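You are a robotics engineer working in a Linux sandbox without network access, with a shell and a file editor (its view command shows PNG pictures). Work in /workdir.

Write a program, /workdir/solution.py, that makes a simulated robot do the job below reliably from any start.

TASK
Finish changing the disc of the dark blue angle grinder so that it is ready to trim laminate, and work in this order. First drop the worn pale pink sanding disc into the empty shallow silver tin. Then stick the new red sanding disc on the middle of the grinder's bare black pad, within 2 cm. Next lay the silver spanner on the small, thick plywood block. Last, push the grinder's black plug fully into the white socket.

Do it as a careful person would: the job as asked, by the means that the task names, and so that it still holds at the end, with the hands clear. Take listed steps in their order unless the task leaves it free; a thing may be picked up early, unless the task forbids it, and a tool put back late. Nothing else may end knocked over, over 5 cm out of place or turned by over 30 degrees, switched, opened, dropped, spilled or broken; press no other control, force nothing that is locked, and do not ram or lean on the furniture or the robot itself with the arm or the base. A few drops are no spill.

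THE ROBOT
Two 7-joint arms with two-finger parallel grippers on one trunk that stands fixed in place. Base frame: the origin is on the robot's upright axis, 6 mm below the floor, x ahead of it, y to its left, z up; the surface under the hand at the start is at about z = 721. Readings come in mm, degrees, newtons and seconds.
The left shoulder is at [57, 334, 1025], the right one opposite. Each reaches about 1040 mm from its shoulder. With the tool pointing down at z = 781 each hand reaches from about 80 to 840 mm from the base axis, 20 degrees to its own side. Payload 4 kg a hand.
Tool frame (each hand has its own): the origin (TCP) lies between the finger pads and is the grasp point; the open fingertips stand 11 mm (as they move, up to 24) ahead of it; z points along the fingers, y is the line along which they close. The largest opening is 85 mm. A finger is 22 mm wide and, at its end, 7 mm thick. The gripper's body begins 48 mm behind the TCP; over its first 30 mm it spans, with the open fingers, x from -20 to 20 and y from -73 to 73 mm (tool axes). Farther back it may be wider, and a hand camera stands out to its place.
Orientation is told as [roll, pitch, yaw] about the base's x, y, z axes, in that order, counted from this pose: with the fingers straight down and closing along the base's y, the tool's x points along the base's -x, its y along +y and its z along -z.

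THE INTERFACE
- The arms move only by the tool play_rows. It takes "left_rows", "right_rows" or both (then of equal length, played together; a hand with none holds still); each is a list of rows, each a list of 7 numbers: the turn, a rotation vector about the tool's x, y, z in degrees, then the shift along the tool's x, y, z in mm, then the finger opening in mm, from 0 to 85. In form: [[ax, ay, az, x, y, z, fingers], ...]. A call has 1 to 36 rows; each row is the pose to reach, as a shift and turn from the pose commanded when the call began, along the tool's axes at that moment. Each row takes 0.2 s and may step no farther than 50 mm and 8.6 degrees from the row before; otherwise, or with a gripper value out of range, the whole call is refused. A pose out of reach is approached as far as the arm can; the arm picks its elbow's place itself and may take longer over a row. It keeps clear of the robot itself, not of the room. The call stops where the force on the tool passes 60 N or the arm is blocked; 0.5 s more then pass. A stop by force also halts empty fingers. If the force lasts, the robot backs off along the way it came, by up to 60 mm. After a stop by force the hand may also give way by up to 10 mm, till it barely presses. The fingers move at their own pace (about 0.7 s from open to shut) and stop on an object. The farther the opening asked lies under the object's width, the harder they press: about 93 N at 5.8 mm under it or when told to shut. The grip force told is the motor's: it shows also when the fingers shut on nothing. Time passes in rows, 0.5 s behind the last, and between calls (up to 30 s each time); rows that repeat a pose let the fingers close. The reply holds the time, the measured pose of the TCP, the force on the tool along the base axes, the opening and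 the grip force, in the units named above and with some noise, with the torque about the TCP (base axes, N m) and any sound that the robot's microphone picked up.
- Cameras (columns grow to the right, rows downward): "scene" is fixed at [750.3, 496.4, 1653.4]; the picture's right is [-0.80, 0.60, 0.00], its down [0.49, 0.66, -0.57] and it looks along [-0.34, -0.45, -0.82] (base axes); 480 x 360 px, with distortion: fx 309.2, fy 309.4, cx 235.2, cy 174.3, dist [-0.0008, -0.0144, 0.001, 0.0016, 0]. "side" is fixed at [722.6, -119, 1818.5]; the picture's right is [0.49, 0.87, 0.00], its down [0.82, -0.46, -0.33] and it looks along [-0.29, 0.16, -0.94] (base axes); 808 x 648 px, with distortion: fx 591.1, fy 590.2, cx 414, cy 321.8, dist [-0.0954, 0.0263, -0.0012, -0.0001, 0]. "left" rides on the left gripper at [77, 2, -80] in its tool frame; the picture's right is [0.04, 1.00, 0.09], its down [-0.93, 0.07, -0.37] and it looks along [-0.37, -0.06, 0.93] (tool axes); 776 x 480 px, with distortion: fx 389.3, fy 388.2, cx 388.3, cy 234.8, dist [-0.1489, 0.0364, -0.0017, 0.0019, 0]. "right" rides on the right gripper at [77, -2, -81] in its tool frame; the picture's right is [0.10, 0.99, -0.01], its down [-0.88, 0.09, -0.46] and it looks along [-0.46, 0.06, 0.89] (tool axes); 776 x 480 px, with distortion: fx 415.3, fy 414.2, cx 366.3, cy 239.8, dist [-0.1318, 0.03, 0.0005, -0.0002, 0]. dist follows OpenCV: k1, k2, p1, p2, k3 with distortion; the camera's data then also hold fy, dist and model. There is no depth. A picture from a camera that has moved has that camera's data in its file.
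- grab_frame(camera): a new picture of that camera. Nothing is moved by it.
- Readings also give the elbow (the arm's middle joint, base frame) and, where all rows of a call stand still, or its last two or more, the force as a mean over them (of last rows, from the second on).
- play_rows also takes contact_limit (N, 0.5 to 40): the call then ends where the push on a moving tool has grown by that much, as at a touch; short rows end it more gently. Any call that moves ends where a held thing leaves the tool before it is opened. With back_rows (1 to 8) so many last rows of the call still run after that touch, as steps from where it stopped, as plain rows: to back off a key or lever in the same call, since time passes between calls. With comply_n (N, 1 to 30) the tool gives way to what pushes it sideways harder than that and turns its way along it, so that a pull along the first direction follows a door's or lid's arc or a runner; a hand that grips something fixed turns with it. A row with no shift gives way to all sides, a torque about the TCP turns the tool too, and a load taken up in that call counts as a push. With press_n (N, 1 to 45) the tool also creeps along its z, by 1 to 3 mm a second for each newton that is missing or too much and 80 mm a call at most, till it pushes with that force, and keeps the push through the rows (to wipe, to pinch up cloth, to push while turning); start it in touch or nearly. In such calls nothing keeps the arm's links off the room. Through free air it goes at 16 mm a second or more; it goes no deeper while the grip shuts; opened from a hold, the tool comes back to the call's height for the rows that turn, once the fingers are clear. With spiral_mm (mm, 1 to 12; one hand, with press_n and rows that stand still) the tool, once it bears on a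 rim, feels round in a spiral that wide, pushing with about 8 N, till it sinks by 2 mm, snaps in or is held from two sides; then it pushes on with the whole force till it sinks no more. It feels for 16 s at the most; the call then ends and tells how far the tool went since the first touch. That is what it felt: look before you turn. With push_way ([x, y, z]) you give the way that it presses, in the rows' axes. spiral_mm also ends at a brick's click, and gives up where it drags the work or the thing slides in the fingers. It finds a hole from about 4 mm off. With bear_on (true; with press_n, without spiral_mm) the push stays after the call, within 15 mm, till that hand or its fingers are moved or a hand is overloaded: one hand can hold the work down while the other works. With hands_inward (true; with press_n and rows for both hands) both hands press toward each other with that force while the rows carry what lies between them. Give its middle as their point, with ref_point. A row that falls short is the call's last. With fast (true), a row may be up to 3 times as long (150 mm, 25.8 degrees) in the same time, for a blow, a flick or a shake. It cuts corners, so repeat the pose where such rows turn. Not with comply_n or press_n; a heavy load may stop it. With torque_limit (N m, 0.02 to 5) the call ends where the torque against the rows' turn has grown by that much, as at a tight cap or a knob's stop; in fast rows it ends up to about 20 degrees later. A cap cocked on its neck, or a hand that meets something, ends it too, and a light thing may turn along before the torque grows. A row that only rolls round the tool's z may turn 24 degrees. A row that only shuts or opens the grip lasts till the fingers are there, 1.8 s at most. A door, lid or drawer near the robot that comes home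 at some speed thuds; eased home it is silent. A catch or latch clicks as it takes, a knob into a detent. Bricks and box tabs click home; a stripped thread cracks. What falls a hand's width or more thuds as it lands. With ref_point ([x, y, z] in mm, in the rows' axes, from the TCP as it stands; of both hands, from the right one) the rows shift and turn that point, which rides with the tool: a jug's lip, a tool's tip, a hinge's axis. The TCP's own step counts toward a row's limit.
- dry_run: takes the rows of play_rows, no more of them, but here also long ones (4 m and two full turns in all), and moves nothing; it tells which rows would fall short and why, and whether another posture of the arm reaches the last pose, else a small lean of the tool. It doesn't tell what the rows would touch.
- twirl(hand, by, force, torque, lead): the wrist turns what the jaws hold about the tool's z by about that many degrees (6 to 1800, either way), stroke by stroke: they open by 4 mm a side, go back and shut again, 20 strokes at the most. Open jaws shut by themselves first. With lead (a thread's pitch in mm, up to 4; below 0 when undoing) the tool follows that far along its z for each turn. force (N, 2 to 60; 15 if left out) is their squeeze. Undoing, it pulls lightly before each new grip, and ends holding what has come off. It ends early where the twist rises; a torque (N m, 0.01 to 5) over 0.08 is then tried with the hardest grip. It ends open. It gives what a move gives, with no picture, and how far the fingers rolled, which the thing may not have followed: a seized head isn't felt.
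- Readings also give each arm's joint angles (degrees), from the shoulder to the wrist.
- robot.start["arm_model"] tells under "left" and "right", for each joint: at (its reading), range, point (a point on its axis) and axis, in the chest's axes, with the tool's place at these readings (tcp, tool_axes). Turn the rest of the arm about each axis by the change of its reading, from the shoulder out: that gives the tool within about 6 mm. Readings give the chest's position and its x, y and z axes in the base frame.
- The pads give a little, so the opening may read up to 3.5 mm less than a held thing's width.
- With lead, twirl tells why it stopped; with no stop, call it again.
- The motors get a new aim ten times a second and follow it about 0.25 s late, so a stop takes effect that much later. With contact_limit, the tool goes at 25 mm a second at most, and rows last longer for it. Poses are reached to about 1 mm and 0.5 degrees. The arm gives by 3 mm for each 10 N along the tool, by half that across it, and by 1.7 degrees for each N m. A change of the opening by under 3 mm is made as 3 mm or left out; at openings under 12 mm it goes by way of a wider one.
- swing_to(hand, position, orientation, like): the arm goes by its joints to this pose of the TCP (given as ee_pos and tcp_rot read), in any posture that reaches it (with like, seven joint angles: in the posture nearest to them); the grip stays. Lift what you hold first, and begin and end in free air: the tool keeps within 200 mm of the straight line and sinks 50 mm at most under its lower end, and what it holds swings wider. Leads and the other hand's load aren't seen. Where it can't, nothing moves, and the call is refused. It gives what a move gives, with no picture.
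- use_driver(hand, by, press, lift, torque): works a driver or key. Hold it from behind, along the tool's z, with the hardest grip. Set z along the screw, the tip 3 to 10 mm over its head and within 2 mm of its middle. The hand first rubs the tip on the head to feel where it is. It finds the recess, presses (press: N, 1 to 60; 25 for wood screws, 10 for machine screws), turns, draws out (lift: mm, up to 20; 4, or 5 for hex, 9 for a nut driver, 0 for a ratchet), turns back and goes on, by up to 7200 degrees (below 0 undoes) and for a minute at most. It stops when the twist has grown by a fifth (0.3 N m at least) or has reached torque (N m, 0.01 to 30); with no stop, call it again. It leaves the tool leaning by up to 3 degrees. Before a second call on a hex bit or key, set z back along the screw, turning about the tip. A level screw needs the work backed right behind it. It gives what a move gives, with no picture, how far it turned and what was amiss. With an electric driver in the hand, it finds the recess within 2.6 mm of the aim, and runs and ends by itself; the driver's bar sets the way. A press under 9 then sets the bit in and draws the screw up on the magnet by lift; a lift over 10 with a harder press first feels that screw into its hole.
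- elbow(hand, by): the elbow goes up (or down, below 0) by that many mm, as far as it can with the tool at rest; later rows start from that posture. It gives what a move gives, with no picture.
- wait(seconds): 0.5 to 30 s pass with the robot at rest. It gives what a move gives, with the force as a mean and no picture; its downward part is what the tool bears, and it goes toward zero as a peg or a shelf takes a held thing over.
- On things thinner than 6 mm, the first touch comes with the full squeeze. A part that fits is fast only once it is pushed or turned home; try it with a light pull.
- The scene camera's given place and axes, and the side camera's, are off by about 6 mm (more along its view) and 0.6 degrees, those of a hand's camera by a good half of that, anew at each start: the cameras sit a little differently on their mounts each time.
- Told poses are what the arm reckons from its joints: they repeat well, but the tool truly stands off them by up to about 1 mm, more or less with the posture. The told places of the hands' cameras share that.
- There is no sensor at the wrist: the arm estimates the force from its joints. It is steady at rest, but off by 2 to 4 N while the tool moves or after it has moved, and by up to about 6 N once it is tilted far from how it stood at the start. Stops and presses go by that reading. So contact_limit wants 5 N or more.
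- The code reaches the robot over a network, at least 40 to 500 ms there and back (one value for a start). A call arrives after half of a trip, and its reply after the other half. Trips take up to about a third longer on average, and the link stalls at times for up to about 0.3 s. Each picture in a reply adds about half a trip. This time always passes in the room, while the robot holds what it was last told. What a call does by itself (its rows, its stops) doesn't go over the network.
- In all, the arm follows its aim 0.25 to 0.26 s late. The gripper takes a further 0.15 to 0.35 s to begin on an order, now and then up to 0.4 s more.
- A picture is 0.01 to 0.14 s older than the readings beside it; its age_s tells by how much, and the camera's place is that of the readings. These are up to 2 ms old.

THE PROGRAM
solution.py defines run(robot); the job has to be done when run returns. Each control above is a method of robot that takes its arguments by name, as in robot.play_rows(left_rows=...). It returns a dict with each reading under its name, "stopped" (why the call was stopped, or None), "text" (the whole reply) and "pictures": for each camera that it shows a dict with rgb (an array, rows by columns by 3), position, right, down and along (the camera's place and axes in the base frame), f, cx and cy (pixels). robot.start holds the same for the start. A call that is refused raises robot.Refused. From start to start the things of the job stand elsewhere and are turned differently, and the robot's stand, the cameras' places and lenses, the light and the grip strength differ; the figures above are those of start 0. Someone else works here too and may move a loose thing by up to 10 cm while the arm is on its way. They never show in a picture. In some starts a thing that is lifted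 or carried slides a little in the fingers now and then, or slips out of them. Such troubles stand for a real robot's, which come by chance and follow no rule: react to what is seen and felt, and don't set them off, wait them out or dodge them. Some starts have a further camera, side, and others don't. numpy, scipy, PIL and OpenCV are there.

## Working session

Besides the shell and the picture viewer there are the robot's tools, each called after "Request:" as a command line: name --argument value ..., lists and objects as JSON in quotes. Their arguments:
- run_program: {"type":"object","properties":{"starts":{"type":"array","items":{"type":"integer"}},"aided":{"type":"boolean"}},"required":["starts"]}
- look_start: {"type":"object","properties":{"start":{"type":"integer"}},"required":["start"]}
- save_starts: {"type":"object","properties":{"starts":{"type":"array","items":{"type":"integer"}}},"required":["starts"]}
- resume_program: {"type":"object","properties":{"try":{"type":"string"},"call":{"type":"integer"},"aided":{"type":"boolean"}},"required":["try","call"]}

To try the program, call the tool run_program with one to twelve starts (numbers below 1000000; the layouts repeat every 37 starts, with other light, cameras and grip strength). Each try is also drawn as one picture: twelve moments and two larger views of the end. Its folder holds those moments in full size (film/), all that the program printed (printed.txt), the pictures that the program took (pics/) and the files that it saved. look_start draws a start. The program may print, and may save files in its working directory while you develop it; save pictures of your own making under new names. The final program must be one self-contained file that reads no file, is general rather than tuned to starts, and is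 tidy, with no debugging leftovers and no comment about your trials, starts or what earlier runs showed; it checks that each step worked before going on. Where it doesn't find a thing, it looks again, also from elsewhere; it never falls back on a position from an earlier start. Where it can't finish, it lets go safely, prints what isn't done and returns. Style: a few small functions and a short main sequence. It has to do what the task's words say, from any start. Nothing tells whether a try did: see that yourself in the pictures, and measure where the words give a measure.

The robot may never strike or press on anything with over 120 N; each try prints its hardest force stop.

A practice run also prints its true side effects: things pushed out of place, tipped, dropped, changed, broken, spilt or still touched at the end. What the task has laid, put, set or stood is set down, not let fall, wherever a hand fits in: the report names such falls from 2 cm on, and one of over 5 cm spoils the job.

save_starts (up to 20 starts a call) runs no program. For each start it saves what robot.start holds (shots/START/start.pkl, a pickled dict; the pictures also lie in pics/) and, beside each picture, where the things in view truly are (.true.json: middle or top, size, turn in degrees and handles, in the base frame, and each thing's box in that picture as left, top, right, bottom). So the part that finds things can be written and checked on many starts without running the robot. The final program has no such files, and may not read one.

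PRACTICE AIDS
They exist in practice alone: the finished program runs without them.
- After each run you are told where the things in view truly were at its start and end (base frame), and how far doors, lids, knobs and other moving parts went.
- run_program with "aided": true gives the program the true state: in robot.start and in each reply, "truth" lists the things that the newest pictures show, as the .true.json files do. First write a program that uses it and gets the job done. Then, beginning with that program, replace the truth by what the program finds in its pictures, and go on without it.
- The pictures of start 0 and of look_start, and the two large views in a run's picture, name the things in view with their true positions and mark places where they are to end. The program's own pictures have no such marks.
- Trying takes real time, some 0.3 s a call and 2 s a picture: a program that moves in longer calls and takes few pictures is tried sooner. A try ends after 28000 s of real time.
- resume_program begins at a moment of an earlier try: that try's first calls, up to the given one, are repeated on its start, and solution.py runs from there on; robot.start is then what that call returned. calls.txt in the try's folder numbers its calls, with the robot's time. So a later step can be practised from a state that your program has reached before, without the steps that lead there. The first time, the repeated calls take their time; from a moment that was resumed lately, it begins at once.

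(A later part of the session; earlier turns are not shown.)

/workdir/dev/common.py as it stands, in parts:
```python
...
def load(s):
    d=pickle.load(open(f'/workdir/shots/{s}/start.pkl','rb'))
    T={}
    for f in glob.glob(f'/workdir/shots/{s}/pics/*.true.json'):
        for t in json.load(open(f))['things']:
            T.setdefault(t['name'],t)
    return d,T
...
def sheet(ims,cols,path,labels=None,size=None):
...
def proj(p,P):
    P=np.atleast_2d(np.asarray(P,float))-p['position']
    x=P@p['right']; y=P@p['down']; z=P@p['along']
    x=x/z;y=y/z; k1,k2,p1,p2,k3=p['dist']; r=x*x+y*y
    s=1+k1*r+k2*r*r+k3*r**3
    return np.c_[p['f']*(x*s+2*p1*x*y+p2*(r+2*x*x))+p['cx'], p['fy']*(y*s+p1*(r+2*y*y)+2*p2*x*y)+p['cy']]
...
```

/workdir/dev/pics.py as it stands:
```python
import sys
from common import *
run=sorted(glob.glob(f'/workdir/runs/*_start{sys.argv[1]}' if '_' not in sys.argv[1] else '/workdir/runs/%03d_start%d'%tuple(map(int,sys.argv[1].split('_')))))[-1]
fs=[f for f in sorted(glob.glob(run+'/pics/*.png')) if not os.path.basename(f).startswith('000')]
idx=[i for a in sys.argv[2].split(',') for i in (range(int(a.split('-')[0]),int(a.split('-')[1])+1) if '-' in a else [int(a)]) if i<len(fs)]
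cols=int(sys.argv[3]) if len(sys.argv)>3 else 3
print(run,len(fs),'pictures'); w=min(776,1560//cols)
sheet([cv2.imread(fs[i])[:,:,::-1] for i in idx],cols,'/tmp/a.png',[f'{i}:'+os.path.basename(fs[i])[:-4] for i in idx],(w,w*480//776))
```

```bash
cd /workdir/dev && python3 pics.py 102_243 38-73 6 && cp /tmp/a.png /tmp/b.png; python3 pics.py 102_240 14-31 6; grep -n "spanner" ../solution.py | head -60
```

```text
/workdir/runs/102_start243 86 pictures
/workdir/runs/102_start240 59 pictures
1:"""Change the grinder's disc, lay the spanner on the block and plug the grinder in.
428:SPANNER = Kind("spanner", 4, np.r_[SPANNER_ENDS, sides(115, 13.4, 16, taper=4.5)], 360, 0,
688:        self.spanner_budget = 90    # small at first: a push is better than an awkward hold
1047:# ----------------------------------------------------------------- spanner
1050:    """How far points beside the spanner are from all that stands higher than it."""
1054:def spanner_pushes(shop, arm, least_gain):
1055:    """Pushes at the spanner's middle, near an end or endways: how much nearer and more in the open
1062:    spanner, spots = shop.things[SPANNER], np.linspace(-75, 75, 7)
1063:    line = spanner.place + np.outer(spots, spanner.axes[:, 0])
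1066:        way, run_up = bearing(spanner.axes[:, 0]) + aslant, 30 if aslant % 180 else 106
1067:        start = spanner.place + spanner.scale * (lever * spanner.axes[:, 0] - run_up * heading(way))
1072:        if free and gain > least_gain and spanner.place[2] < shop.bench + 12:
1076:def push_spanner(shop, arm):
1077:    """Push the spanner to a better place with the shut fingertips, less choosy each time; tell whether it could."""
1078:    shop.spanner_budget += 50
1079:    pushes = spanner_pushes(shop, arm, max(90 - shop.spanner_budget / 2.5, -20))
1084:            above, low, _ = shop.travel(arm, sweeps, budget=shop.spanner_budget + gain - 30)
1093:def take_spanner(shop, arm, kind):
1095:    def plan(spanner):
1097:            spot = spanner.place + along * spanner.axes[:, 0] - SPANNER.height * UP
1099:                yield from hovering(downward(arm, spot, bearing(spanner.axes[:, 0]), rolls=(0, -3, 3)), abs(along))
1101:    above, low = shop.approach(arm, kind, plan, 32, shop.spanner_budget)
1107:def lay_spanner(shop, arm):
1108:    """Set the spanner down on the middle of the block, if possible level and along it."""
1123:def on_block(shop, arm, spanner):
1124:    if apart(spanner, shop.things[BLOCK]) > 130 or spanner.place[2] < shop.bench + 12:
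1127:    return (np.abs((spanner.place - block.place) @ block.axes[:, :2]) < np.multiply([40, 25], block.scale)).all()
1262:    return arm if kind is SPANNER and shop.views and push_spanner(shop, arm) else shop.other(arm)
1297:def put_spanner_away(shop):
1299:    bring(shop, shop.left, SPANNER, take_spanner, lay_spanner, on_block)
1316:         ("new disc onto the pad", fit_new_disc), ("spanner onto the block", put_spanner_away),
```

View /tmp/b.png

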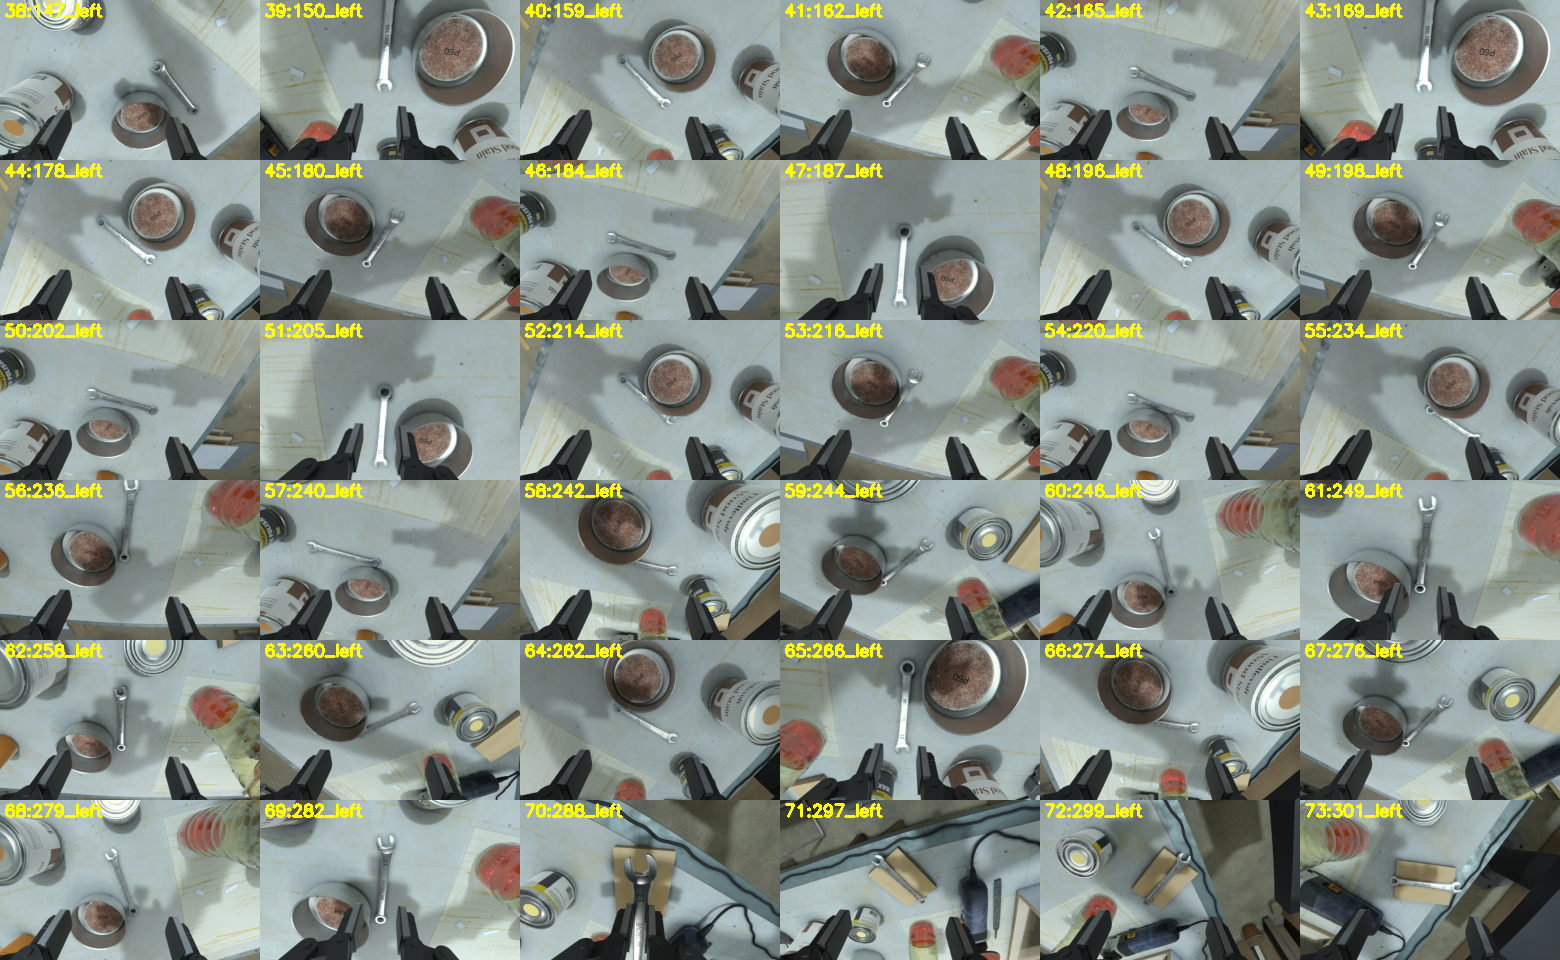

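View /tmp/a.png

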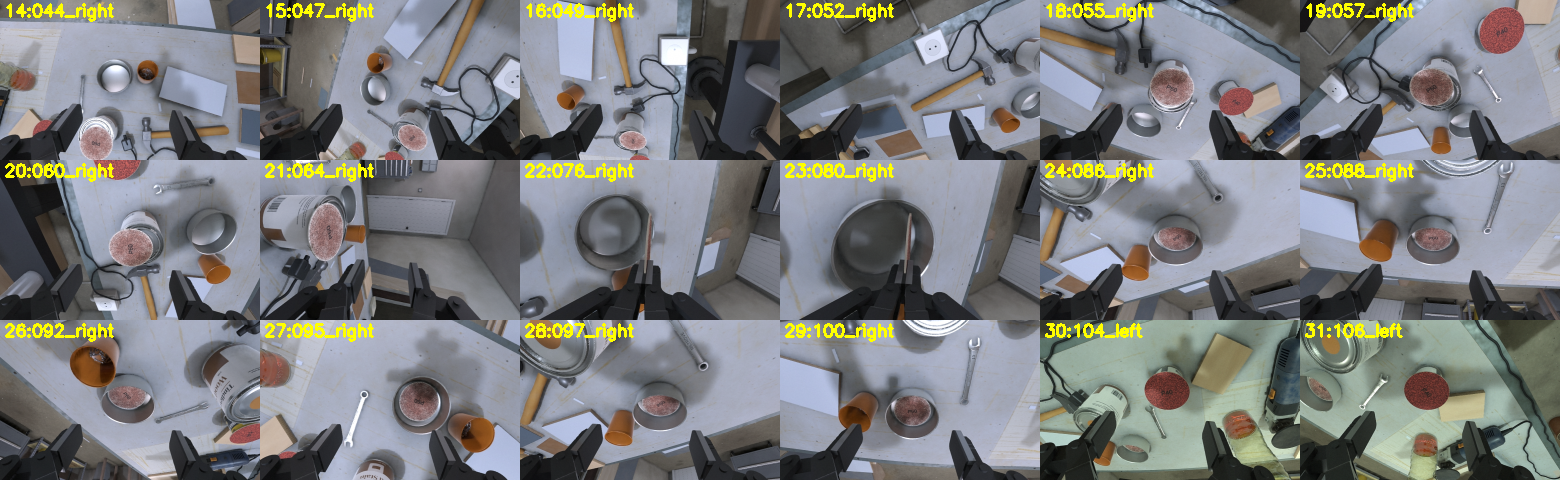

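```bash
cd /workdir && ls runs/102_start240/film && python3 - <<'E'
import cv2,glob,numpy as np
fs=sorted(glob.glob('runs/102_start240/film/*.png'))
T=[]
for i in (0,3,4,5,6,11):
    a=cv2.imread(fs[i]); c=cv2.resize(a[250:390,300:460],None,fx=3,fy=3,interpolation=cv2.INTER_CUBIC)
    for x in range(0,480,60): cv2.line(c,(x,0),(x,420),(0,255,0),1)
    for y in range(0,420,60): cv2.line(c,(0,y),(480,y),(0,255,0),1)
    cv2.putText(c,fs[i].split('/')[-1],(2,16),0,.6,(0,255,255),2); T.append(c)
cv2.imwrite('/tmp/a.png',np.vstack([np.hstack(T[:3]),np.hstack(T[3:])]))
E
sed -n 680,900p solution.py
```

```text
00_0s.png
01_27s.png
02_46s.png
03_95s.png
04_123s.png
05_147s.png
06_188s.png
07_227s.png
08_283s.png
09_356s.png
10_427s.png
11_519s.png
                (670, 230, 180, 35), (620, 350, 250, 25), (480, 440, 275, 0), (400, 500, 30, 0)]
    AREA = (570, -30), (310, 620)

    def __init__(self, robot):
        self.robot, self.things, self.stands = robot, {}, {}
        self.left, self.right = self.arms = Arm(robot, "left"), Arm(robot, "right")
        self.bench = self.scale = self.views = None
        self.snags = []             # the tins that the cord runs round
        self.spanner_budget = 90    # small at first: a push is better than an awkward hold

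    def other(self, arm):
        return self.right if arm is self.left else self.left

    def look(self, arm):
        return View(arm, self.robot.grab_frame(camera=arm.hand)["pictures"][arm.hand])

    def overview(self, z=1140):
        """Views from high above each free arm's half of the bench; the arms begin and end parked."""
        views = []
        for arm, (x, y, yaw, lean) in itertools.product(self.arms, self.OVERVIEW):
            if not arm.load:
                arm.go(pose_at([x, arm.side * y, z + lean], arm.side * yaw, lean))
                views.append(self.look(arm))
        return views

    def survey(self):
        """Find the bench and all on it; for what is not seen at first, look again from higher up."""
        for arm in self.arms:
            arm.go(at_height(arm.pose, max(arm.pose[2], 1100)))
            arm.unwind(pose_at([430, arm.side * 280, 1120]))
            arm.go(pose_at([450, arm.side * 450, 1140], arm.side * 30))
        views = self.overview()
        try:
            self.take_stock(views)
        except Unseen:
            self.take_stock(views + self.overview(1200))

    def take_stock(self, views):
        self.bench = calibrate(views, self.arms)
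        for kind in (PAD, GRINDER, WORN, NEW, TIN, TUB, BOTTLE, BLOCK, SOCKET, SPANNER, PLUG):
            area = (self.things[PAD].place, (220, 220)) if kind is GRINDER else self.AREA
            heights = self.bench + kind.height + 7.0 * np.arange(-(kind.height // 60), kind.height // 60 + 1)
            self.locate(kind, views, *area, heights, self.scale if kind in (PLUG, SPANNER, GRINDER) else None)
            self.scale = self.things[PAD].scale
        views = self.unhidden(PLUG, views)
        self.snags = [stand for stand in self.stands.values() if cord_runs_round(stand, views, self.bench)]

    def unhidden(self, kind, views):
        """The views without the parts where tall things would hide this kind."""
        tall = [self.posts_of(other)[0] for other in self.things
                if other is not kind and (other.height > 50 or other is BOTTLE)]
        tall += [stand.post(self.bench) for stand in self.stands.values()]
        return [view.without(tall) for view in views] if kind.height < 30 else views

    def locate(self, kind, views, centre, reach, heights, scale):
        thing = self.things[kind] = find(kind, self.unhidden(kind, views), centre, reach, heights, scale)
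        if kind in (WORN, NEW) and abs(thing.place[2] - self.bench - kind.height) < 15:
            if not any(gaps(thing.place, [under.post()]) < 8 for under in (self.things[PAD], *self.stands.values())):
                self.stands[kind] = find_stand(thing, views)
        return thing

    def posts_of(self, kind):
        """The room that a thing takes up."""
        thing, pad, foot, size = self.things[kind], self.things[PAD], self.bench, self.scale
        if kind is BOTTLE:
            return [[*thing.place[:2], foot, foot + 280 * size, 46 * size],
                    [*thing.place[:2], foot + 240 * size, foot + 285 * size, 72 * size]]
        if kind is GRINDER:
            way = size * unit((thing.place - pad.place)[:2])
            return [[*pad.place[:2] + way * along, foot, foot + 70 * size, 36 * size] for along in (70, 125, 180, 235)]
        if kind is PAD:
            carcass = [*pad.place[:2] + np.multiply(size, [-10, 290]), foot, foot + 160 * size, 195 * size]
            return [pad.post(foot), carcass]
        if kind in (BLOCK, SOCKET):
            length, width, _ = thing.scale * kind.outline[:, :3].max(0) - 20
            spots = [thing.place + thing.axes @ [x * length, y * width, 0] for x in (-1, 0, 1) for y in (-1, 1)]
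            return [[x, y, foot, top, 23] for x, y, top in spots]
        if kind in (SPANNER, PLUG):
            return []
        return [thing.post(thing.place[2] if kind in (WORN, NEW) else foot)]

    def obstacles(self, arm, *but):
        """Posts for the bench, the robot's beam, trunk and shoulders, the other arm and the things."""
        posts = [[0, 0, 0, self.bench, 2000], [-1870, 0, 0, 741, 2000], [0, 0, 0, 2000, 50],
                 [57, 334, 0, 1090, 55], [57, -334, 0, 1090, 55]]
        posts += [stand.post(self.bench) for stand in self.stands.values()]
        for kind in self.things:
            if kind not in (*but, arm.load and arm.load.kind):
                posts += self.posts_of(kind)
        return posts + self.other(arm).posts()

    def travel(self, arm, options, but=(), budget=AMPLE):
        """Go to the first pose of the best option; give its poses."""
        transit, poses = arm.choose(options, self.obstacles(arm, *but), self.bench, budget)
        arm.haven = None
        arm.go(*transit, poses[0])
        arm.haven = poses[0]
        return poses

    def park(self, arm):
        """Take an arm out of the way, and back to its usual posture."""
        poses = [pose_at([420, arm.side * 480, 1140], arm.side * yaw) for yaw in (70, 130, 190, 10, 250, -50, 310)]
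        if np.abs(arm.pose - poses[0]).max() > 50:
            self.travel(arm, [(abs(pose[5] - poses[0][5]), [pose]) for pose in poses])
            if not arm.load and (np.abs(arm.joints - ELBOW_OUT)[1:] > [40, 40, 90, 90, 90, 180]).any():
                arm.unwind(*poses[:4])

    def look_at(self, arm, target, way, earlier):
        """A view of the target along about this bearing, unlike the earlier views and with nothing in between."""
        def options():
            for yaw, slant, (far, swing) in itertools.product(arm.side * np.arange(-60, 301, 20), (32, 17, 47),
                                                              [(290, 0), (370, 0), (490, 0), (290, -45), (290, 45)]):
                sight = axes_of(pose_at(target, 0, slant, yaw + swing))[:, 2]
                hidden = (gaps(target - np.linspace(70, far, 12)[:, None] * sight, posts).min(1) < 20).sum()
                alike = sum(max(0, 0.5 - np.linalg.norm(sight - unit(target - view.place))) for view in earlier)
                cost = abs(wrap(yaw + swing - way)) / 2 + abs(yaw - arm.pose[5]) / 40 + abs(slant - 32) + abs(swing) / 2
                pose = pose_at(target - far * sight, yaw, slant - 27 - abs(swing) / 5 + 12 * bool(arm.load), yaw)
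                yield cost + (far - 290) / 5 + 25 * hidden + 250 * alike, [by_point(pose, [77, 0, -80])]

        if not arm.load and arm.opening < WIDE:
            arm.grip(WIDE)
        posts = self.obstacles(arm)
        self.travel(arm, options())
        return self.look(arm)

    def look_round(self, arm, target, turns):
        self.views, ways = [], bearing(target - arm.pivots[1]) + arm.side * np.array(turns)
        for way in sorted(ways, reverse=bool(arm.pose[5] > ways.mean())):
            self.views.append(self.look_at(arm, target, way, self.views))

    def whereabouts(self, arm, kind, heights, scale):
        """Where a thing may be: in its last place, else at the best matches around that in views from high above."""
        last = self.things[kind].place
        yield last
        self.park(arm)
        matches = search(kind, self.unhidden(kind, self.overview()), last, (200, 200), heights, scale)
        yield from (match.place for match in matches if match.support > 0.05)

    def inspect(self, arm, kind):
        """Find a thing anew, in close views from several sides."""
        levels = {WORN: range(2, 140, 9), NEW: range(2, 140, 9), SPANNER: (4, 21), PLUG: (18, 30, 42, 58)}
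        heights = self.bench + self.scale * np.array(levels.get(kind, [kind.height]))
        scale = self.scale if kind is SPANNER else self.things[kind].scale
        for place in self.whereabouts(arm, kind, heights, scale):
            with contextlib.suppress(Unseen):
                for _ in range(3):
                    self.look_round(arm, place, (0, 90, 180, 270) if kind is PLUG else (0, 70, 140))
                    thing = self.locate(kind, self.views, place, (130, 130), heights, scale)
                    if np.linalg.norm((thing.place - place)[:2]) < 50:
                        return thing
                    place = thing.place
        raise Unseen(f"the {kind.name} is not to be found")

    def recheck(self, arm, kind):
        """A thing as it is now, if the latest close views show that it has been moved."""
        return self.things[kind] if has_stayed(self.things[kind], self.views) else self.inspect(arm, kind)

    def approach(self, arm, kind, plan, opening=0, budget=AMPLE):
        """Go to where plan(thing) begins, till a look from there shows that the thing has stayed in its place."""
        moved = np.inf
        for _ in range(4):
            thing = self.things[kind]
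            if not arm.load:
                arm.grip(opening)
            poses = self.travel(arm, plan(thing), [] if arm.load else [kind], budget)
            if has_stayed(thing, [self.look(arm)]) or moved < 5:
                return poses
            moved = apart(self.inspect(arm, kind), thing)
        raise Trouble(f"the {kind.name} does not stay in its place")


# ---------------------------------------------------------------- handling

HOVER = 18.0    # from this height the fingertips feel their way down, mm
DRAW = 14.0     # how much deeper the second hold on a disc is, mm


def edge_on(arm, place, way, pitch):
    """The pose with the fingers one above the other, pointing along a bearing and down by pitch."""
    return pose_at(place, way + 90 * arm.side, 90 - pitch, way)


def downward(arm, place, *yaws, pitches=range(-48, 49, 12), rolls=(0, -10, 10, -20, 20)):
    """Poses that stand the fingertips on a place, either way round, upright or leaning, each with its cost."""
    for yaw, half_turn, pitch, roll in itertools.product(yaws, (0, 180), pitches, rolls):
        axes = turn(UP * (yaw + half_turn)) @ turn([roll, 0, 0]) @ turn([0, pitch, 0]) @ FINGERS_DOWN
        tips = place + np.abs(axes[2]) @ [11, arm.width / 2 + 6, 0] * UP
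        pose = by_point(pose_from(tips, axes, arm.side * 130))
        yield 1.5 * abs(pitch) + 2.5 * abs(roll) + abs(pose[5] - arm.pose[5]) / 40, pose


def hovering(choices, extra=0):
    return [(cost + extra, [shifted(pose, 90 * UP), shifted(pose, HOVER * UP)]) for cost, pose in choices]


def sweeping(choices, shift):
    return [(cost, [shifted(pose, 60 * UP), pose, shifted(pose, shift)]) for cost, pose in choices]


def land(arm, low):
    """Feel for the surface under a hovering pose, more firmly if noise in the force stops the tool too soon."""
    for force in (6, 8, 10):
        touched = arm.touch(low, force) or arm.touch(shifted(low, -(HOVER + 12) * UP), force)
        if arm.load and arm.width < 0.4:
            raise Trouble(f"the {arm.load.kind.name} slipped out")
        if touched and abs(low[2] - HOVER - arm.pose[2]) < 10:
            return
    raise Trouble("the fingers did not land where they should")


def press_on(shop, arm, place, force):
    """Press on a place with the shut fingertips."""
    arm.grip(0)
    above, low = shop.travel(arm, hovering(downward(arm, place, 0, 60, 120)))
    land(arm, low)
    arm.go(shifted(arm.pose, 1.5 * UP))
    arm.press(force, [arm.pose] * 10)
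    arm.go(above)


def centred(thing, arm):
```

View /tmp/a.png

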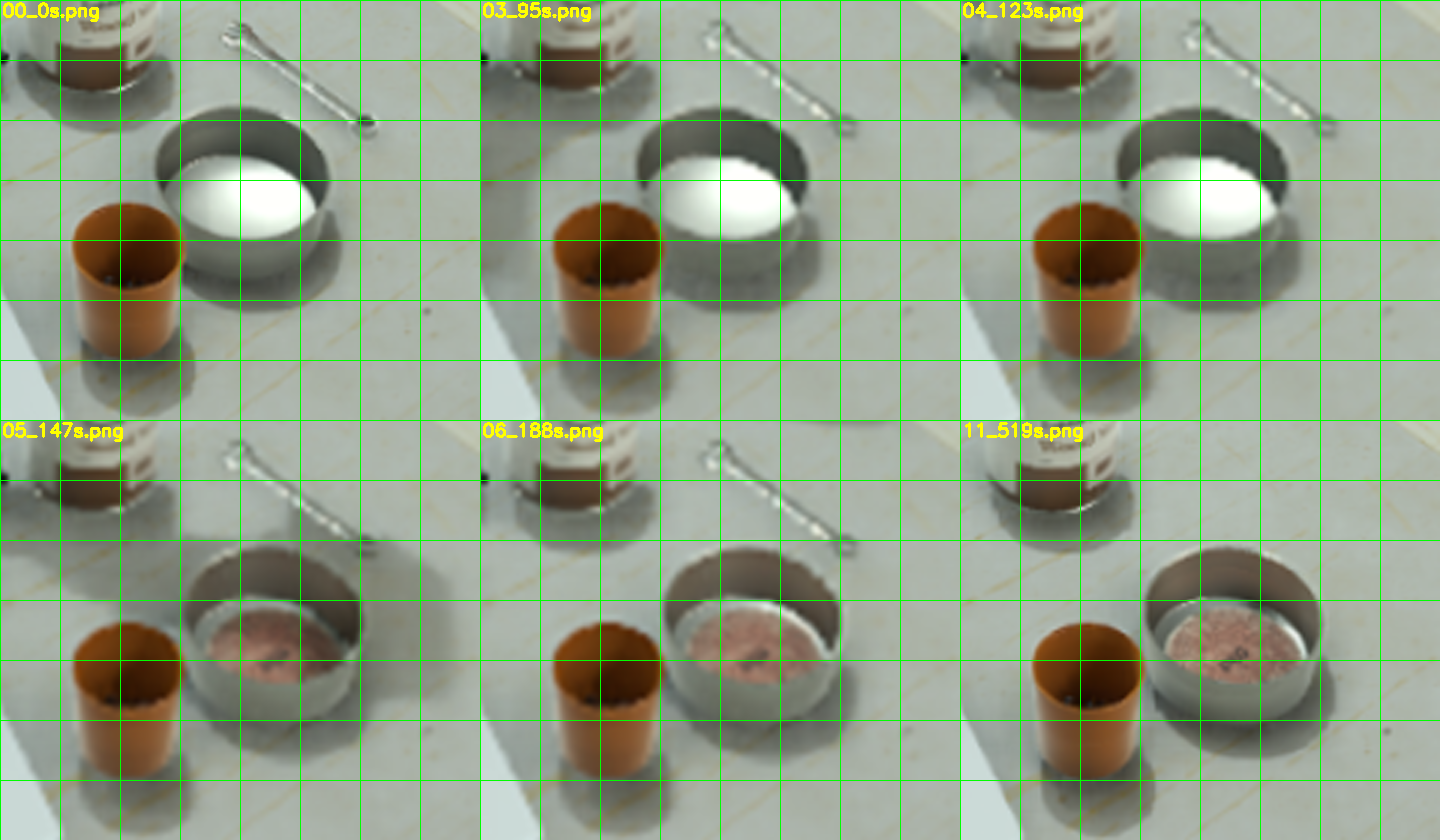

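```bash
cd /workdir && sed -n 900,1328p solution.py
```

```text
def centred(thing, arm):
    """A thing in the tool's frame, once the fingers have shut on it."""
    load = thing.into_tool(arm.pose)
    return load._replace(place=load.place * [1, 0, 1])


def grasp(arm, load, least, most):
    arm.taken_from = arm.opening
    arm.grip(0)
    if not least < arm.width < most:
        raise Trouble(f"the fingers missed the {load.kind.name}")
    arm.load, arm.taken_at = load, arm.pose


def release(shop, arm, opening):
    shop.things[arm.load.kind] = arm.load.from_tool(arm.pose)
    arm.load = None
    arm.grip(opening)


# ------------------------------------------------------------------- discs

def take_disc(shop, arm, kind):
    """Pinch the disc where it overhangs, tipping it up about its far edge; draw it out and take a deeper hold."""
    def plan(disc):
        under = [post for post in shop.obstacles(arm, kind) if abs(post[3] - disc.place[2]) < 10]
        for way, pitch in itertools.product(range(-80, 91, 10), (5, 10, 14)):
            edge = disc.place - disc.radius * heading(way)
            depth = min(14, gaps(edge + np.outer([-11, 0, 11], heading(way + 90)), under).min() - 1.5)
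            if depth > 5:
                rise = (2 * disc.radius - depth) * np.sin(np.radians(pitch)) + 2
                pinch = by_point(edge_on(arm, edge + depth * heading(way), way, pitch), [0, arm.side * rise, TIP])
                before = shifted(pinch, -45 * heading(way))
                yield 12 * (14 - depth) + 3 * pitch, [shifted(before, 110 * UP), before, pinch, shifted(pinch, 60 * UP)]

    _, before, pinch, lifted = shop.approach(arm, kind, plan, 45)
    disc, way = shop.things[kind], unit((pinch - before)[:3])
    arm.opening = opening = 2 * (by_point(pinch, -TIP * UP)[2] - disc.place[2]) + 20
    arm.go(before)
    arm.go(pinch, step=8)
    far_edge = (disc.place + disc.radius * way - pinch[:3]) @ axes_of(pinch)[:, 2]
    load = disc._replace(place=(far_edge - disc.radius) * UP, axes=turn([90, 0, 0]))
    grasp(arm, load, 0.4, 5)
    arm.go(shifted(pinch, -DRAW * way), step=5)
    release(shop, arm, opening - 8)
    arm.go(pinch, step=5)
    grasp(arm, load._replace(place=load.place - DRAW * UP), 0.4, 5)
    arm.go(lifted, step=12)


def drop_disc(shop, arm):
    """Stand the disc steeply in the tin, near its far wall, and let it fall flat."""
    def plan(tin):
        for way, pitch in itertools.product(range(-75, 76, 15), (60, 50)):
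            edge = np.r_[tin.place[:2], shop.bench + 17] + (tin.radius - 20) * heading(way)
            pose = by_point(edge_on(arm, edge, way, pitch), arm.load.place + arm.load.radius * UP)
            yield abs(way) / 10 + 2 * (60 - pitch), [shifted(pose, 65 * UP), pose]

    above, low = shop.approach(arm, TIN, plan)
    if arm.touch(low) or not has_stayed(shop.things[TIN], [shop.look(arm)]):
        arm.go(above)
        if apart(shop.things[TIN], shop.inspect(arm, TIN)) > 5:
            raise Trouble("the tin has been moved")
        above, low = shop.travel(arm, plan(shop.things[TIN]))
        arm.touch(low)
    release(shop, arm, 40)
    arm.go(above)


def in_tin(shop, arm, disc):
    if apart(disc, shop.things[TIN]) > 130 or disc.place[2] > shop.bench + 35:
        return False
    return apart(disc, shop.recheck(arm, TIN)) < 35


def disc_creep(arm, view):
    """How far the held disc has crept out of the fingers, by where its pale edge ends between them."""
    z, y = np.mgrid[19:-23:-0.5, -7:7:0.25]
    colours, _ = view.sample(arm.pose[:3] + np.stack([11 + 0 * y, y, z], -1) @ axes_of(arm.pose).T)
    gleam = colours[..., 0].max(1) - np.percentile(colours[..., 0], 65, axis=1)
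    edge = z[np.cumsum(gleam - 0.28).argmax(), 0] - 2
    return edge + arm.load.radius - arm.load.place[2]


def lay_disc(shop, arm):
    """Set the disc's far edge on the pad, open the fingers and tip them till its near edge slides off the lower one."""
    radius, opening = arm.load.radius, 40

    def plan(pad):
        for way, pitch, steep, aside in itertools.product(range(-70, 51, 10), (25, 32, 40), (58, 48), (0, 60)):
            far = pad.place + (radius - max(2, pitch - 30)) * heading(way)
            landed = by_point(edge_on(arm, far + 6 * UP, way, pitch), arm.load.place + radius * UP)
            near = pad.place - (radius - 8) * heading(way)
            tipped = by_point(edge_on(arm, near + 10 * UP, way, steep), [0, arm.side * opening / 2, TIP])
            out, rise = shifted(tipped, -30 * heading(way)), 70 * UP + aside * heading(way + 90 * arm.side)
            yield (abs(way + 10) / 4 + pitch - 25 + 5 * (58 - steep) + aside / 6,
                   [shifted(landed, rise), landed, tipped, out, shifted(out, rise + 30 * UP)])

    above, landed, tipped, out, away = shop.approach(arm, PAD, plan)
    back = -disc_creep(arm, shop.look(arm)) * axes_of(landed)[:, 2]
    landed, tipped = shifted(landed, back), shifted(tipped, back * [1, 1, 0])
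    arm.go(landed + (above - landed) / 6, step=20)
    arm.go(landed, step=4)
    release(shop, arm, opening)
    arm.go(*np.linspace(landed, tipped, 12), out, step=4)
    arm.go(away)


def on_pad(shop, arm, disc):
    pad = shop.things[PAD]
    return apart(disc, pad) < pad.radius and abs(disc.place[2] - pad.place[2]) < 12


def nudge_disc(shop, arm):
    """Push the disc's overhanging edge in with the shut fingertips, stopping just short of the pad.
    Their side stays upright, since a slanting one would tip the disc up."""
    disc, pad = shop.things[NEW], shop.things[PAD]
    way = bearing(pad.place - disc.place)
    arm.grip(0)
    beside = downward(arm, disc.place - (disc.radius + 26) * heading(way) - 9 * UP, way, pitches=[0])
    above, start, end = shop.travel(arm, sweeping(beside, (apart(disc, pad) + 13) * heading(way)), but=(NEW, PAD))
    arm.go(start, step=12)
    arm.touch(end, 8)
    arm.go(start, above, step=12)


def centre_disc(shop, arm):
    """Nudge the disc to the middle. Where the pad's rim still shows as before, the grinder has slid along."""
    pad = shop.things[PAD]
    disc = laid = shop.things[NEW]
    with contextlib.suppress(NoWay):
        for _ in range(3):
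            if 15 < apart(disc, pad) < pad.radius:
                nudge_disc(shop, arm)
                disc = shop.inspect(arm, NEW)
    dragged = rim_under(disc, [pad._replace(place=pad.place + disc.place - laid.place)], shop.views)
    if apart(disc, dragged if dragged.support > 0.28 else pad) > 19.5:
        raise Trouble("the disc is not in the middle of the pad")


def stick_disc(shop, arm):
    """Press the disc on, gently and toward the grinder's body, so as not to rock the head onto its lock button."""
    disc, pad, body = (shop.things[kind] for kind in (NEW, PAD, GRINDER))
    middle = np.r_[(disc.place + pad.place)[:2] / 2, disc.place[2]]
    press_on(shop, arm, middle + 0.6 * disc.radius * heading(bearing(body.place - pad.place)), 12)


# ----------------------------------------------------------------- spanner

def room(shop, arm, points):
    """How far points beside the spanner are from all that stands higher than it."""
    return gaps(points, [post for post in shop.obstacles(arm) if post[3] > shop.things[SPANNER].place[2] + 3]).min(-1)


def spanner_pushes(shop, arm, least_gain):
    """Pushes at the spanner's middle, near an end or endways: how much nearer and more in the open
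    each would leave it, its bearing, its length and where it starts."""
    def merit(middle):
        up_the_arm = UP + 0.5 * unit(arm.pivots[1] - middle)
        beside, *overhead = room(shop, arm, middle + np.outer([0, 120, 200, 280], up_the_arm))
        return 3 * min(beside, 50) + 1.5 * min(*overhead, 90) - np.linalg.norm(middle * [1, 3, 0])

    spanner, spots = shop.things[SPANNER], np.linspace(-75, 75, 7)
    line = spanner.place + np.outer(spots, spanner.axes[:, 0])
    pushes = [(0, 0), (0, 180), *itertools.product((0, -55, 55), (90, -90))]
    for (lever, aslant), far in itertools.product(pushes, (45, 80)):
        way, run_up = bearing(spanner.axes[:, 0]) + aslant, 30 if aslant % 180 else 106
        start = spanner.place + spanner.scale * (lever * spanner.axes[:, 0] - run_up * heading(way))
        moved = line + np.outer((3000 + lever * spots) / (3000 + lever ** 2), far * heading(way))
        before, after = room(shop, arm, [line, moved])
        gain = merit(moved[3]) - merit(line[3])
        free = room(shop, arm, start) > 16 and (after > np.minimum(before - 5, 15)).all()
        if free and gain > least_gain and spanner.place[2] < shop.bench + 12:
            yield gain, way, far + 10, start


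def push_spanner(shop, arm):
    """Push the spanner to a better place with the shut fingertips, less choosy each time; tell whether it could."""
    shop.spanner_budget += 50
    pushes = spanner_pushes(shop, arm, max(90 - shop.spanner_budget / 2.5, -20))
    for gain, way, far, start in sorted(pushes, key=lambda push: -push[0]):
        arm.grip(0)
        sweeps = sweeping(downward(arm, start + (HOVER - SPANNER.height) * UP, way, way + 90), far * heading(way))
        with contextlib.suppress(NoWay):
            above, low, _ = shop.travel(arm, sweeps, budget=shop.spanner_budget + gain - 30)
            land(arm, low)
            arm.go(shifted(arm.pose, 1.5 * UP))
            arm.touch(shifted(arm.pose, far * heading(way)), 8)
            arm.go(above)
            return True
    return False


def take_spanner(shop, arm, kind):
    """Feel for the bench with the fingers astride the shank, then shut them."""
    def plan(spanner):
        for along in (0, -25, 25, -45, 45):
            spot = spanner.place + along * spanner.axes[:, 0] - SPANNER.height * UP
            if room(shop, arm, spot) > 28:
                yield from hovering(downward(arm, spot, bearing(spanner.axes[:, 0]), rolls=(0, -3, 3)), abs(along))

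    above, low = shop.approach(arm, kind, plan, 32, shop.spanner_budget)
    land(arm, low)
    grasp(arm, centred(shop.things[kind], arm), 2, 24)
    arm.go(above, step=15)


def lay_spanner(shop, arm):
    """Set the spanner down on the middle of the block, if possible level and along it."""
    def holds(block):
        for aslant, roll, pitch in itertools.product(range(0, 360, 15), (0, -12, 12, -24, 24), (0, -7, 7)):
            axes = block.axes @ turn([0, 0, aslant]) @ turn([roll, pitch, 0]) @ arm.load.axes.T
            pose = pose_from(block.place + (SPANNER.height + abs(pitch) / 2) * UP, axes, arm.side * 130)
            cost = abs(wrap(aslant, 180)) / 3 + 2 * abs(roll) + 4 * abs(pitch) + abs(pose[5] - arm.pose[5]) / 15
            yield cost, by_point(pose, arm.load.place)

    above, low = shop.approach(arm, BLOCK, lambda block: hovering(holds(block)))
    land(arm, low)
    arm.go(shifted(arm.pose, 1.5 * UP))
    release(shop, arm, 35)
    arm.go(above)


def on_block(shop, arm, spanner):
    if apart(spanner, shop.things[BLOCK]) > 130 or spanner.place[2] < shop.bench + 12:
        return False
    block = shop.recheck(arm, BLOCK)
    return (np.abs((spanner.place - block.place) @ block.axes[:, :2]) < np.multiply([40, 25], block.scale)).all()


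# -------------------------------------------------------------------- plug

def over_socket(socket, load, pose):
    """Tool poses that hold the plug's pins just above the holes, each with how far it twists the cord."""
    for flip in (1, -1):
        axes = socket.axes * [flip, flip, 1] @ load.axes.T
        over = by_point(pose_from(socket.place + (30 * load.scale + 7) * UP, axes, pose[5]), load.place)
        yield abs(over[5] - pose[5]), over


def take_plug(shop, arm, kind):
    """Grip the plug across its width, in such a way that the arm can also bring it upright over the socket."""
    def plan(plug):
        pitches, rolls = (0, -15, 15, -30, 30, -45, 45), (0, -12, 12, -24, 24)
        for half_turn, pitch, roll in itertools.product((0, 180), pitches, rolls):
            axes = plug.axes @ turn([0, roll, 0]) @ turn([pitch, 0, 0]) @ turn([0, 0, 90 + half_turn]) @ FINGERS_DOWN
            tips = plug.place + (11 * abs(heading(pitch)[1]) - 7 * plug.scale) / heading(pitch)[0] * -axes[:, 2]
            pose = by_point(pose_from(tips, axes, arm.side * 130))
            back, lifted = shifted(pose, -45 * axes[:, 2]), at_height(pose, shop.bench + 170)
            for twist, over in over_socket(shop.things[SOCKET], plug.into_tool(pose), pose):
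                cost = abs(pitch) + 2 * abs(roll) + twist / 4 + np.linalg.norm(pose[3:5]) / 2
                yield cost, [shifted(back, 70 * UP), back, pose, lifted, shifted(over, 60 * UP), over]

    if apart(shop.things[kind], shop.things[SOCKET]) > 60:
        shop.inspect(arm, SOCKET)
    _, back, pose, lifted, _, _ = shop.approach(arm, kind, plan, 50 * shop.scale)
    arm.go(back, step=20)
    arm.touch(pose)
    plug = shop.things[kind]
    grasp(arm, centred(plug, arm), 29 * plug.scale, 43 * plug.scale)
    arm.go(lifted, step=15)
    while shop.snags:
        unhook_cord(shop, arm, shop.snags.pop())


def unhook_cord(shop, arm, stand):
    """Carry the plug high over a tin and round its far side, so that the cord comes off it."""
    way = stand.place + [[0, 0, 170], [80, -30, 170], [30, -140, 170]]
    with contextlib.suppress(NoWay):
        arm.go(*shop.travel(arm, [(1 - lean, [np.r_[place, arm.pose[3:] * [lean, lean, 1]] for place in way])
                                  for lean in (1, 0)]), step=20)


def as_held(arm):
    """The plug in the tool's frame. The grip turns a skewed one flat, and the opening tells how far."""
    plug = arm.load
    skew = np.degrees(np.cross(plug.axes[:, 0], [0, np.sign(plug.axes[1, 0]), 0]))
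    left_over = 3.2 * max(arm.width / plug.scale - 35, 0) / (np.linalg.norm(skew) + 0.1)
    return plug._replace(axes=turn(skew * max(1 - left_over, 0)) @ plug.axes)


def rocking(arm, over):
    """Poses that straighten the plug about its pins and then rock it round a little."""
    pins = arm.load.place - 20 * arm.load.axes[:, 2]
    leans = 4 * np.sin(np.linspace(-1, np.pi, 36)).clip(0)[:, None] * heading(30 * np.arange(36))
    return [by_point(np.r_[by_point(arm.pose, -pins)[:3], over[3:] + lean], pins) for lean in leans]


def insert(arm, over):
    """Feel the pins into the holes and push till the plug snaps home; tell whether they went in."""
    arm.go(over, step=10)
    arm.go(over)
    reply = arm.press(15, [arm.pose] * 5, spiral_mm=7)
    snap = reply.get("heard")
    if reply["stopped"] or over[2] - arm.pose[2] > 11:
        snap = arm.press(45, [arm.pose] * 12).get("heard") or snap
    if not snap and over[2] - arm.pose[2] > 13:
        snap = arm.press(45, rocking(arm, over)).get("heard")
        snap = snap or arm.press(45, [arm.pose] * 14, comply_n=3).get("heard")
    if not snap:
        if over[2] - arm.pose[2] < 17:
            arm.go(at_height(arm.pose, over[2]), step=10)
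            return False
        arm.play([shifted(arm.pose, -4 * UP)] * 4)
    arm.press(2, [arm.pose] * 4)
    return True


def push_plug(shop, arm):
    """Insert the plug as it is held, or else tipped either way, since it may have turned between the fingers.
    A skewed grip can hold it short of home, so it gets a last push on its back."""
    for tilt in (0, -9, 9):
        plug = as_held(arm)
        overs = over_socket(shop.things[SOCKET], plug._replace(axes=turn([0, tilt, 0]) @ plug.axes), arm.pose)
        above, over = shop.travel(arm, [(twist, [shifted(over, 40 * UP), over]) for twist, over in overs])
        if insert(arm, over):
            release(shop, arm, 60)
            arm.go(shifted(above, 40 * UP))
            return press_on(shop, arm, shop.things[SOCKET].place + 25 * plug.scale * UP, 45)
        arm.go(above)
    put_back(shop, arm)
    raise Trouble("the pins did not find the holes")


def in_socket(shop, arm, plug):
    off = plug.place - shop.things[SOCKET].place
    return np.linalg.norm(off[:2]) < 5 and off[2] < 15.3 * plug.scale


# ----------------------------------------------------------------- the job

def put_back(shop, arm):
    """Set the load down where it was taken."""
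    pose = arm.taken_at
    if np.abs(at_height(arm.pose - pose, 0)).max() > 5:
        shop.travel(arm, [(0, [shifted(pose, 70 * UP)])])
    arm.touch(pose)
    release(shop, arm, arm.taken_from + 8)
    away = by_point(pose, 45 * UP)
    arm.haven = shifted(away, 70 * UP)
    arm.go(away, arm.haven, step=15)


def back_off(shop, arm):
    """After trouble: note a lost load, free the fingers and return to free air."""
    if arm.load:
        arm.grip(0)
        if arm.width < 0.4:
            release(shop, arm, 45)
    else:
        arm.grip(np.clip(arm.width + 5, 45, WIDE))
    if arm.haven is not None:
        arm.go(arm.haven, step=15)


def recover(shop, arm, kind, trouble):
    """Get ready for another try; give the arm that is to make it."""
    back_off(shop, arm)
    if not isinstance(trouble, NoWay):
        return arm
    if arm.load:
        put_back(shop, arm)
    return arm if kind is SPANNER and shop.views and push_spanner(shop, arm) else shop.other(arm)


def bring(shop, arm, kind, take, put, arrived):
    """Take a thing and put it in its place, till it is seen there; give the arm that saw it."""
    why = None
    for tries_left in range(11, -1, -1):
        try:
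            if why:
                arm, why = recover(shop, arm, kind, why), None
            if not arm.load:
                shop.park(shop.other(arm))
                if arrived(shop, arm, shop.inspect(arm, kind)):
                    return arm
                if not tries_left:
                    break
                take(shop, arm, kind)
            put(shop, arm)
        except (Trouble, shop.robot.Refused) as trouble:
            why = trouble
    back_off(shop, arm)
    raise Trouble(why or f"the {kind.name} did not get there")


def bin_worn_disc(shop):
    far = np.linalg.norm((shop.things[TIN].place - shop.left.pivots[1])[:2]) > 820
    bring(shop, shop.right if far else shop.left, WORN, take_disc, drop_disc, in_tin)


def fit_new_disc(shop):
    arm = bring(shop, shop.left, NEW, take_disc, lay_disc, on_pad)
    centre_disc(shop, arm)
    stick_disc(shop, arm)


def put_spanner_away(shop):
    shop.park(shop.left)
    bring(shop, shop.left, SPANNER, take_spanner, lay_spanner, on_block)


def plug_in(shop):
    bring(shop, shop.right, PLUG, take_plug, push_plug, in_socket)


def stand_clear(shop):
    for arm in shop.arms:
        with contextlib.suppress(Trouble, shop.robot.Refused):
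            if arm.load:
                put_back(shop, arm)
            if shop.things:
                shop.park(arm)


STEPS = [("finding the things", Shop.survey), ("worn disc into the tin", bin_worn_disc),
         ("new disc onto the pad", fit_new_disc), ("spanner onto the block", put_spanner_away),
         ("plug into the socket", plug_in)]


def run(robot):
    shop = Shop(robot)
    for index, (_, step) in enumerate(STEPS):
        try:
            step(shop)
        except Exception as trouble:
            print(f"Not done: {', '.join(name for name, _ in STEPS[index:])} ({trouble}).")
            break
    stand_clear(shop)
```

```bash
cd /workdir && sed -n 56,72p runs/102_start240/calls.txt; ls runs/102_start240/pics | grep -E '^0(60|7[0-9]|8[0-9])'; cat dev/common.py; python3 - <<'E'
import json,glob
for f in sorted(glob.glob('/workdir/runs/102_start240/pics/0[78]*_right.json')): print(f,json.load(open(f)))
E
```

```text
56 119.5 s play_rows
57 120.8 s play_rows
58 122.9 s play_rows
59 124.7 s play_rows
60 129.2 s play_rows
61 129.4 s grab_frame
62 137.0 s play_rows
63 137.2 s grab_frame
64 139.3 s play_rows
65 140.6 s play_rows
66 142.8 s play_rows
67 146.6 s play_rows
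68 146.9 s grab_frame
69 150.4 s play_rows
70 150.6 s grab_frame
71 159.2 s play_rows
72 161.7 s play_rows
060_right.json
060_right.png
076_right.json
076_right.png
080_right.json
080_right.png
086_right.json
086_right.png
088_right.json
088_right.png
import pickle, json, glob, os, numpy as np, cv2
def load(s):
    d=pickle.load(open(f'/workdir/shots/{s}/start.pkl','rb'))
    T={}
    for f in glob.glob(f'/workdir/shots/{s}/pics/*.true.json'):
        for t in json.load(open(f))['things']:
            T.setdefault(t['name'],t)
    return d,T
def starts():
    return sorted(int(os.path.basename(p)) for p in glob.glob('/workdir/shots/*'))
def sheet(ims,cols,path,labels=None,size=None):
    if size is None: size=(ims[0].shape[1],ims[0].shape[0])
    out=[]
    for i,im in enumerate(ims):
        im=cv2.resize(im,size,interpolation=cv2.INTER_AREA if im.shape[1]>size[0] else cv2.INTER_CUBIC).copy()
        if im.ndim==2: im=np.dstack([im]*3)
        if labels is not None: cv2.putText(im,str(labels[i]),(4,16),cv2.FONT_HERSHEY_SIMPLEX,0.55,(255,255,0),2)
        out.append(im)
    while len(out)%cols: out.append(np.zeros_like(out[0]))
    rows=[np.hstack(out[i:i+cols]) for i in range(0,len(out),cols)]
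    cv2.imwrite(path,np.vstack(rows)[:,:,::-1])
def proj(p,P):
    P=np.atleast_2d(np.asarray(P,float))-p['position']
    x=P@p['right']; y=P@p['down']; z=P@p['along']
    x=x/z;y=y/z; k1,k2,p1,p2,k3=p['dist']; r=x*x+y*y
    s=1+k1*r+k2*r*r+k3*r**3
    return np.c_[p['f']*(x*s+2*p1*x*y+p2*(r+2*x*x))+p['cx'], p['fy']*(y*s+p1*(r+2*y*y)+2*p2*x*y)+p['cy']]
def crop(p,P,half_mm,out=200):
    u,v=proj(p,P)[0]; z=(np.array(P)-p['position'])@p['along']; h=half_mm*p['f']/z
    s=out/(2*h); M=np.array([[s,0,out/2-s*u],[0,s,out/2-s*v]])
    return cv2.warpAffine(p['rgb'],M,(out,out),flags=cv2.INTER_CUBIC)
def ray(p,uv):
    K=np.array([[p['f'],0,p['cx']],[0,p['fy'],p['cy']],[0,0,1]])
    n=cv2.undistortPointsIter(np.array(uv,float).reshape(-1,1,2),K,np.array(p['dist'],float),None,None,(3,50,1e-9))[:,0]
    d=n[:,:1]*p['right']+n[:,1:]*p['down']+p['along']; return d/np.linalg.norm(d,axis=1)[:,None]
def tri(obs):
    A=np.zeros((3,3));b=np.zeros(3)
    for p,uv in obs:
        d=ray(p,uv)[0]; M=np.eye(3)-np.outer(d,d); A+=M; b+=M@p['position']
    return np.linalg.solve(A,b)
def onz(p,uv,z):
    d=ray(p,uv); return p['position']+d*((z-p['position'][2])/d[:,2:])
/workdir/runs/102_start240/pics/076_right.json {'position': [755.7, -78.3, 1007.5], 'right': [0.888, 0.0402, 0.458], 'down': [-0.1454, -0.9204, 0.3628], 'along': [0.4361, -0.3888, -0.8115], 'f': 377.4, 'cx': 391.6, 'cy': 242.6, 'fy': 378.2, 'dist': [-0.1147, 0.0295, -0.0007, 0.0002, 0], 'model': 'radial', 'age_s': 0.04}
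/workdir/runs/102_start240/pics/080_right.json {'position': [756.6, -76.2, 942.9], 'right': [0.8883, 0.041, 0.4575], 'down': [-0.1447, -0.9203, 0.3634], 'along': [0.436, -0.389, -0.8116], 'f': 377.4, 'cx': 391.6, 'cy': 242.6, 'fy': 378.2, 'dist': [-0.1147, 0.0295, -0.0007, 0.0002, 0], 'model': 'radial', 'age_s': 0.035}
/workdir/runs/102_start240/pics/086_right.json {'position': [659.8, -13.5, 1027.2], 'right': [0.6258, 0.778, -0.0544], 'down': [0.5938, -0.4302, 0.68], 'along': [0.5056, -0.4579, -0.7313], 'f': 377.4, 'cx': 391.6, 'cy': 242.6, 'fy': 378.2, 'dist': [-0.1147, 0.0295, -0.0007, 0.0002, 0], 'model': 'radial', 'age_s': 0.044}
/workdir/runs/102_start240/pics/088_right.json {'position': [608.7, -148.4, 1027.1], 'right': [-0.0251, 0.9976, -0.0649], 'down': [0.7278, 0.0627, 0.6829], 'along': [0.6854, -0.03, -0.7276], 'f': 377.4, 'cx': 391.6, 'cy': 242.6, 'fy': 378.2, 'dist': [-0.1147, 0.0295, -0.0007, 0.0002, 0], 'model': 'radial', 'age_s': 0.047}
```

```bash
cd /workdir/dev && python3 - <<'E'
from common import *
ims=[];L=[]
for n in ('060','076','080','086'):
    f=f'/workdir/runs/102_start240/pics/{n}_right'
    p={k:(np.array(v) if isinstance(v,list) else v) for k,v in json.load(open(f+'.json')).items()}
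    im=cv2.imread(f+'.png')[:,:,::-1].copy()
    a=np.radians(np.arange(0,360,10))
    for u,v in proj(p,np.c_[832+58*np.cos(a),-151+58*np.sin(a),0*a+820]): cv2.circle(im,(int(u),int(v)),2,(0,255,0),-1)
    ims.append(im);L.append(n+' (dots: rim at its true END place)')
sheet(ims,2,'/tmp/a.png',L)
E
```

```text
(no output)
```

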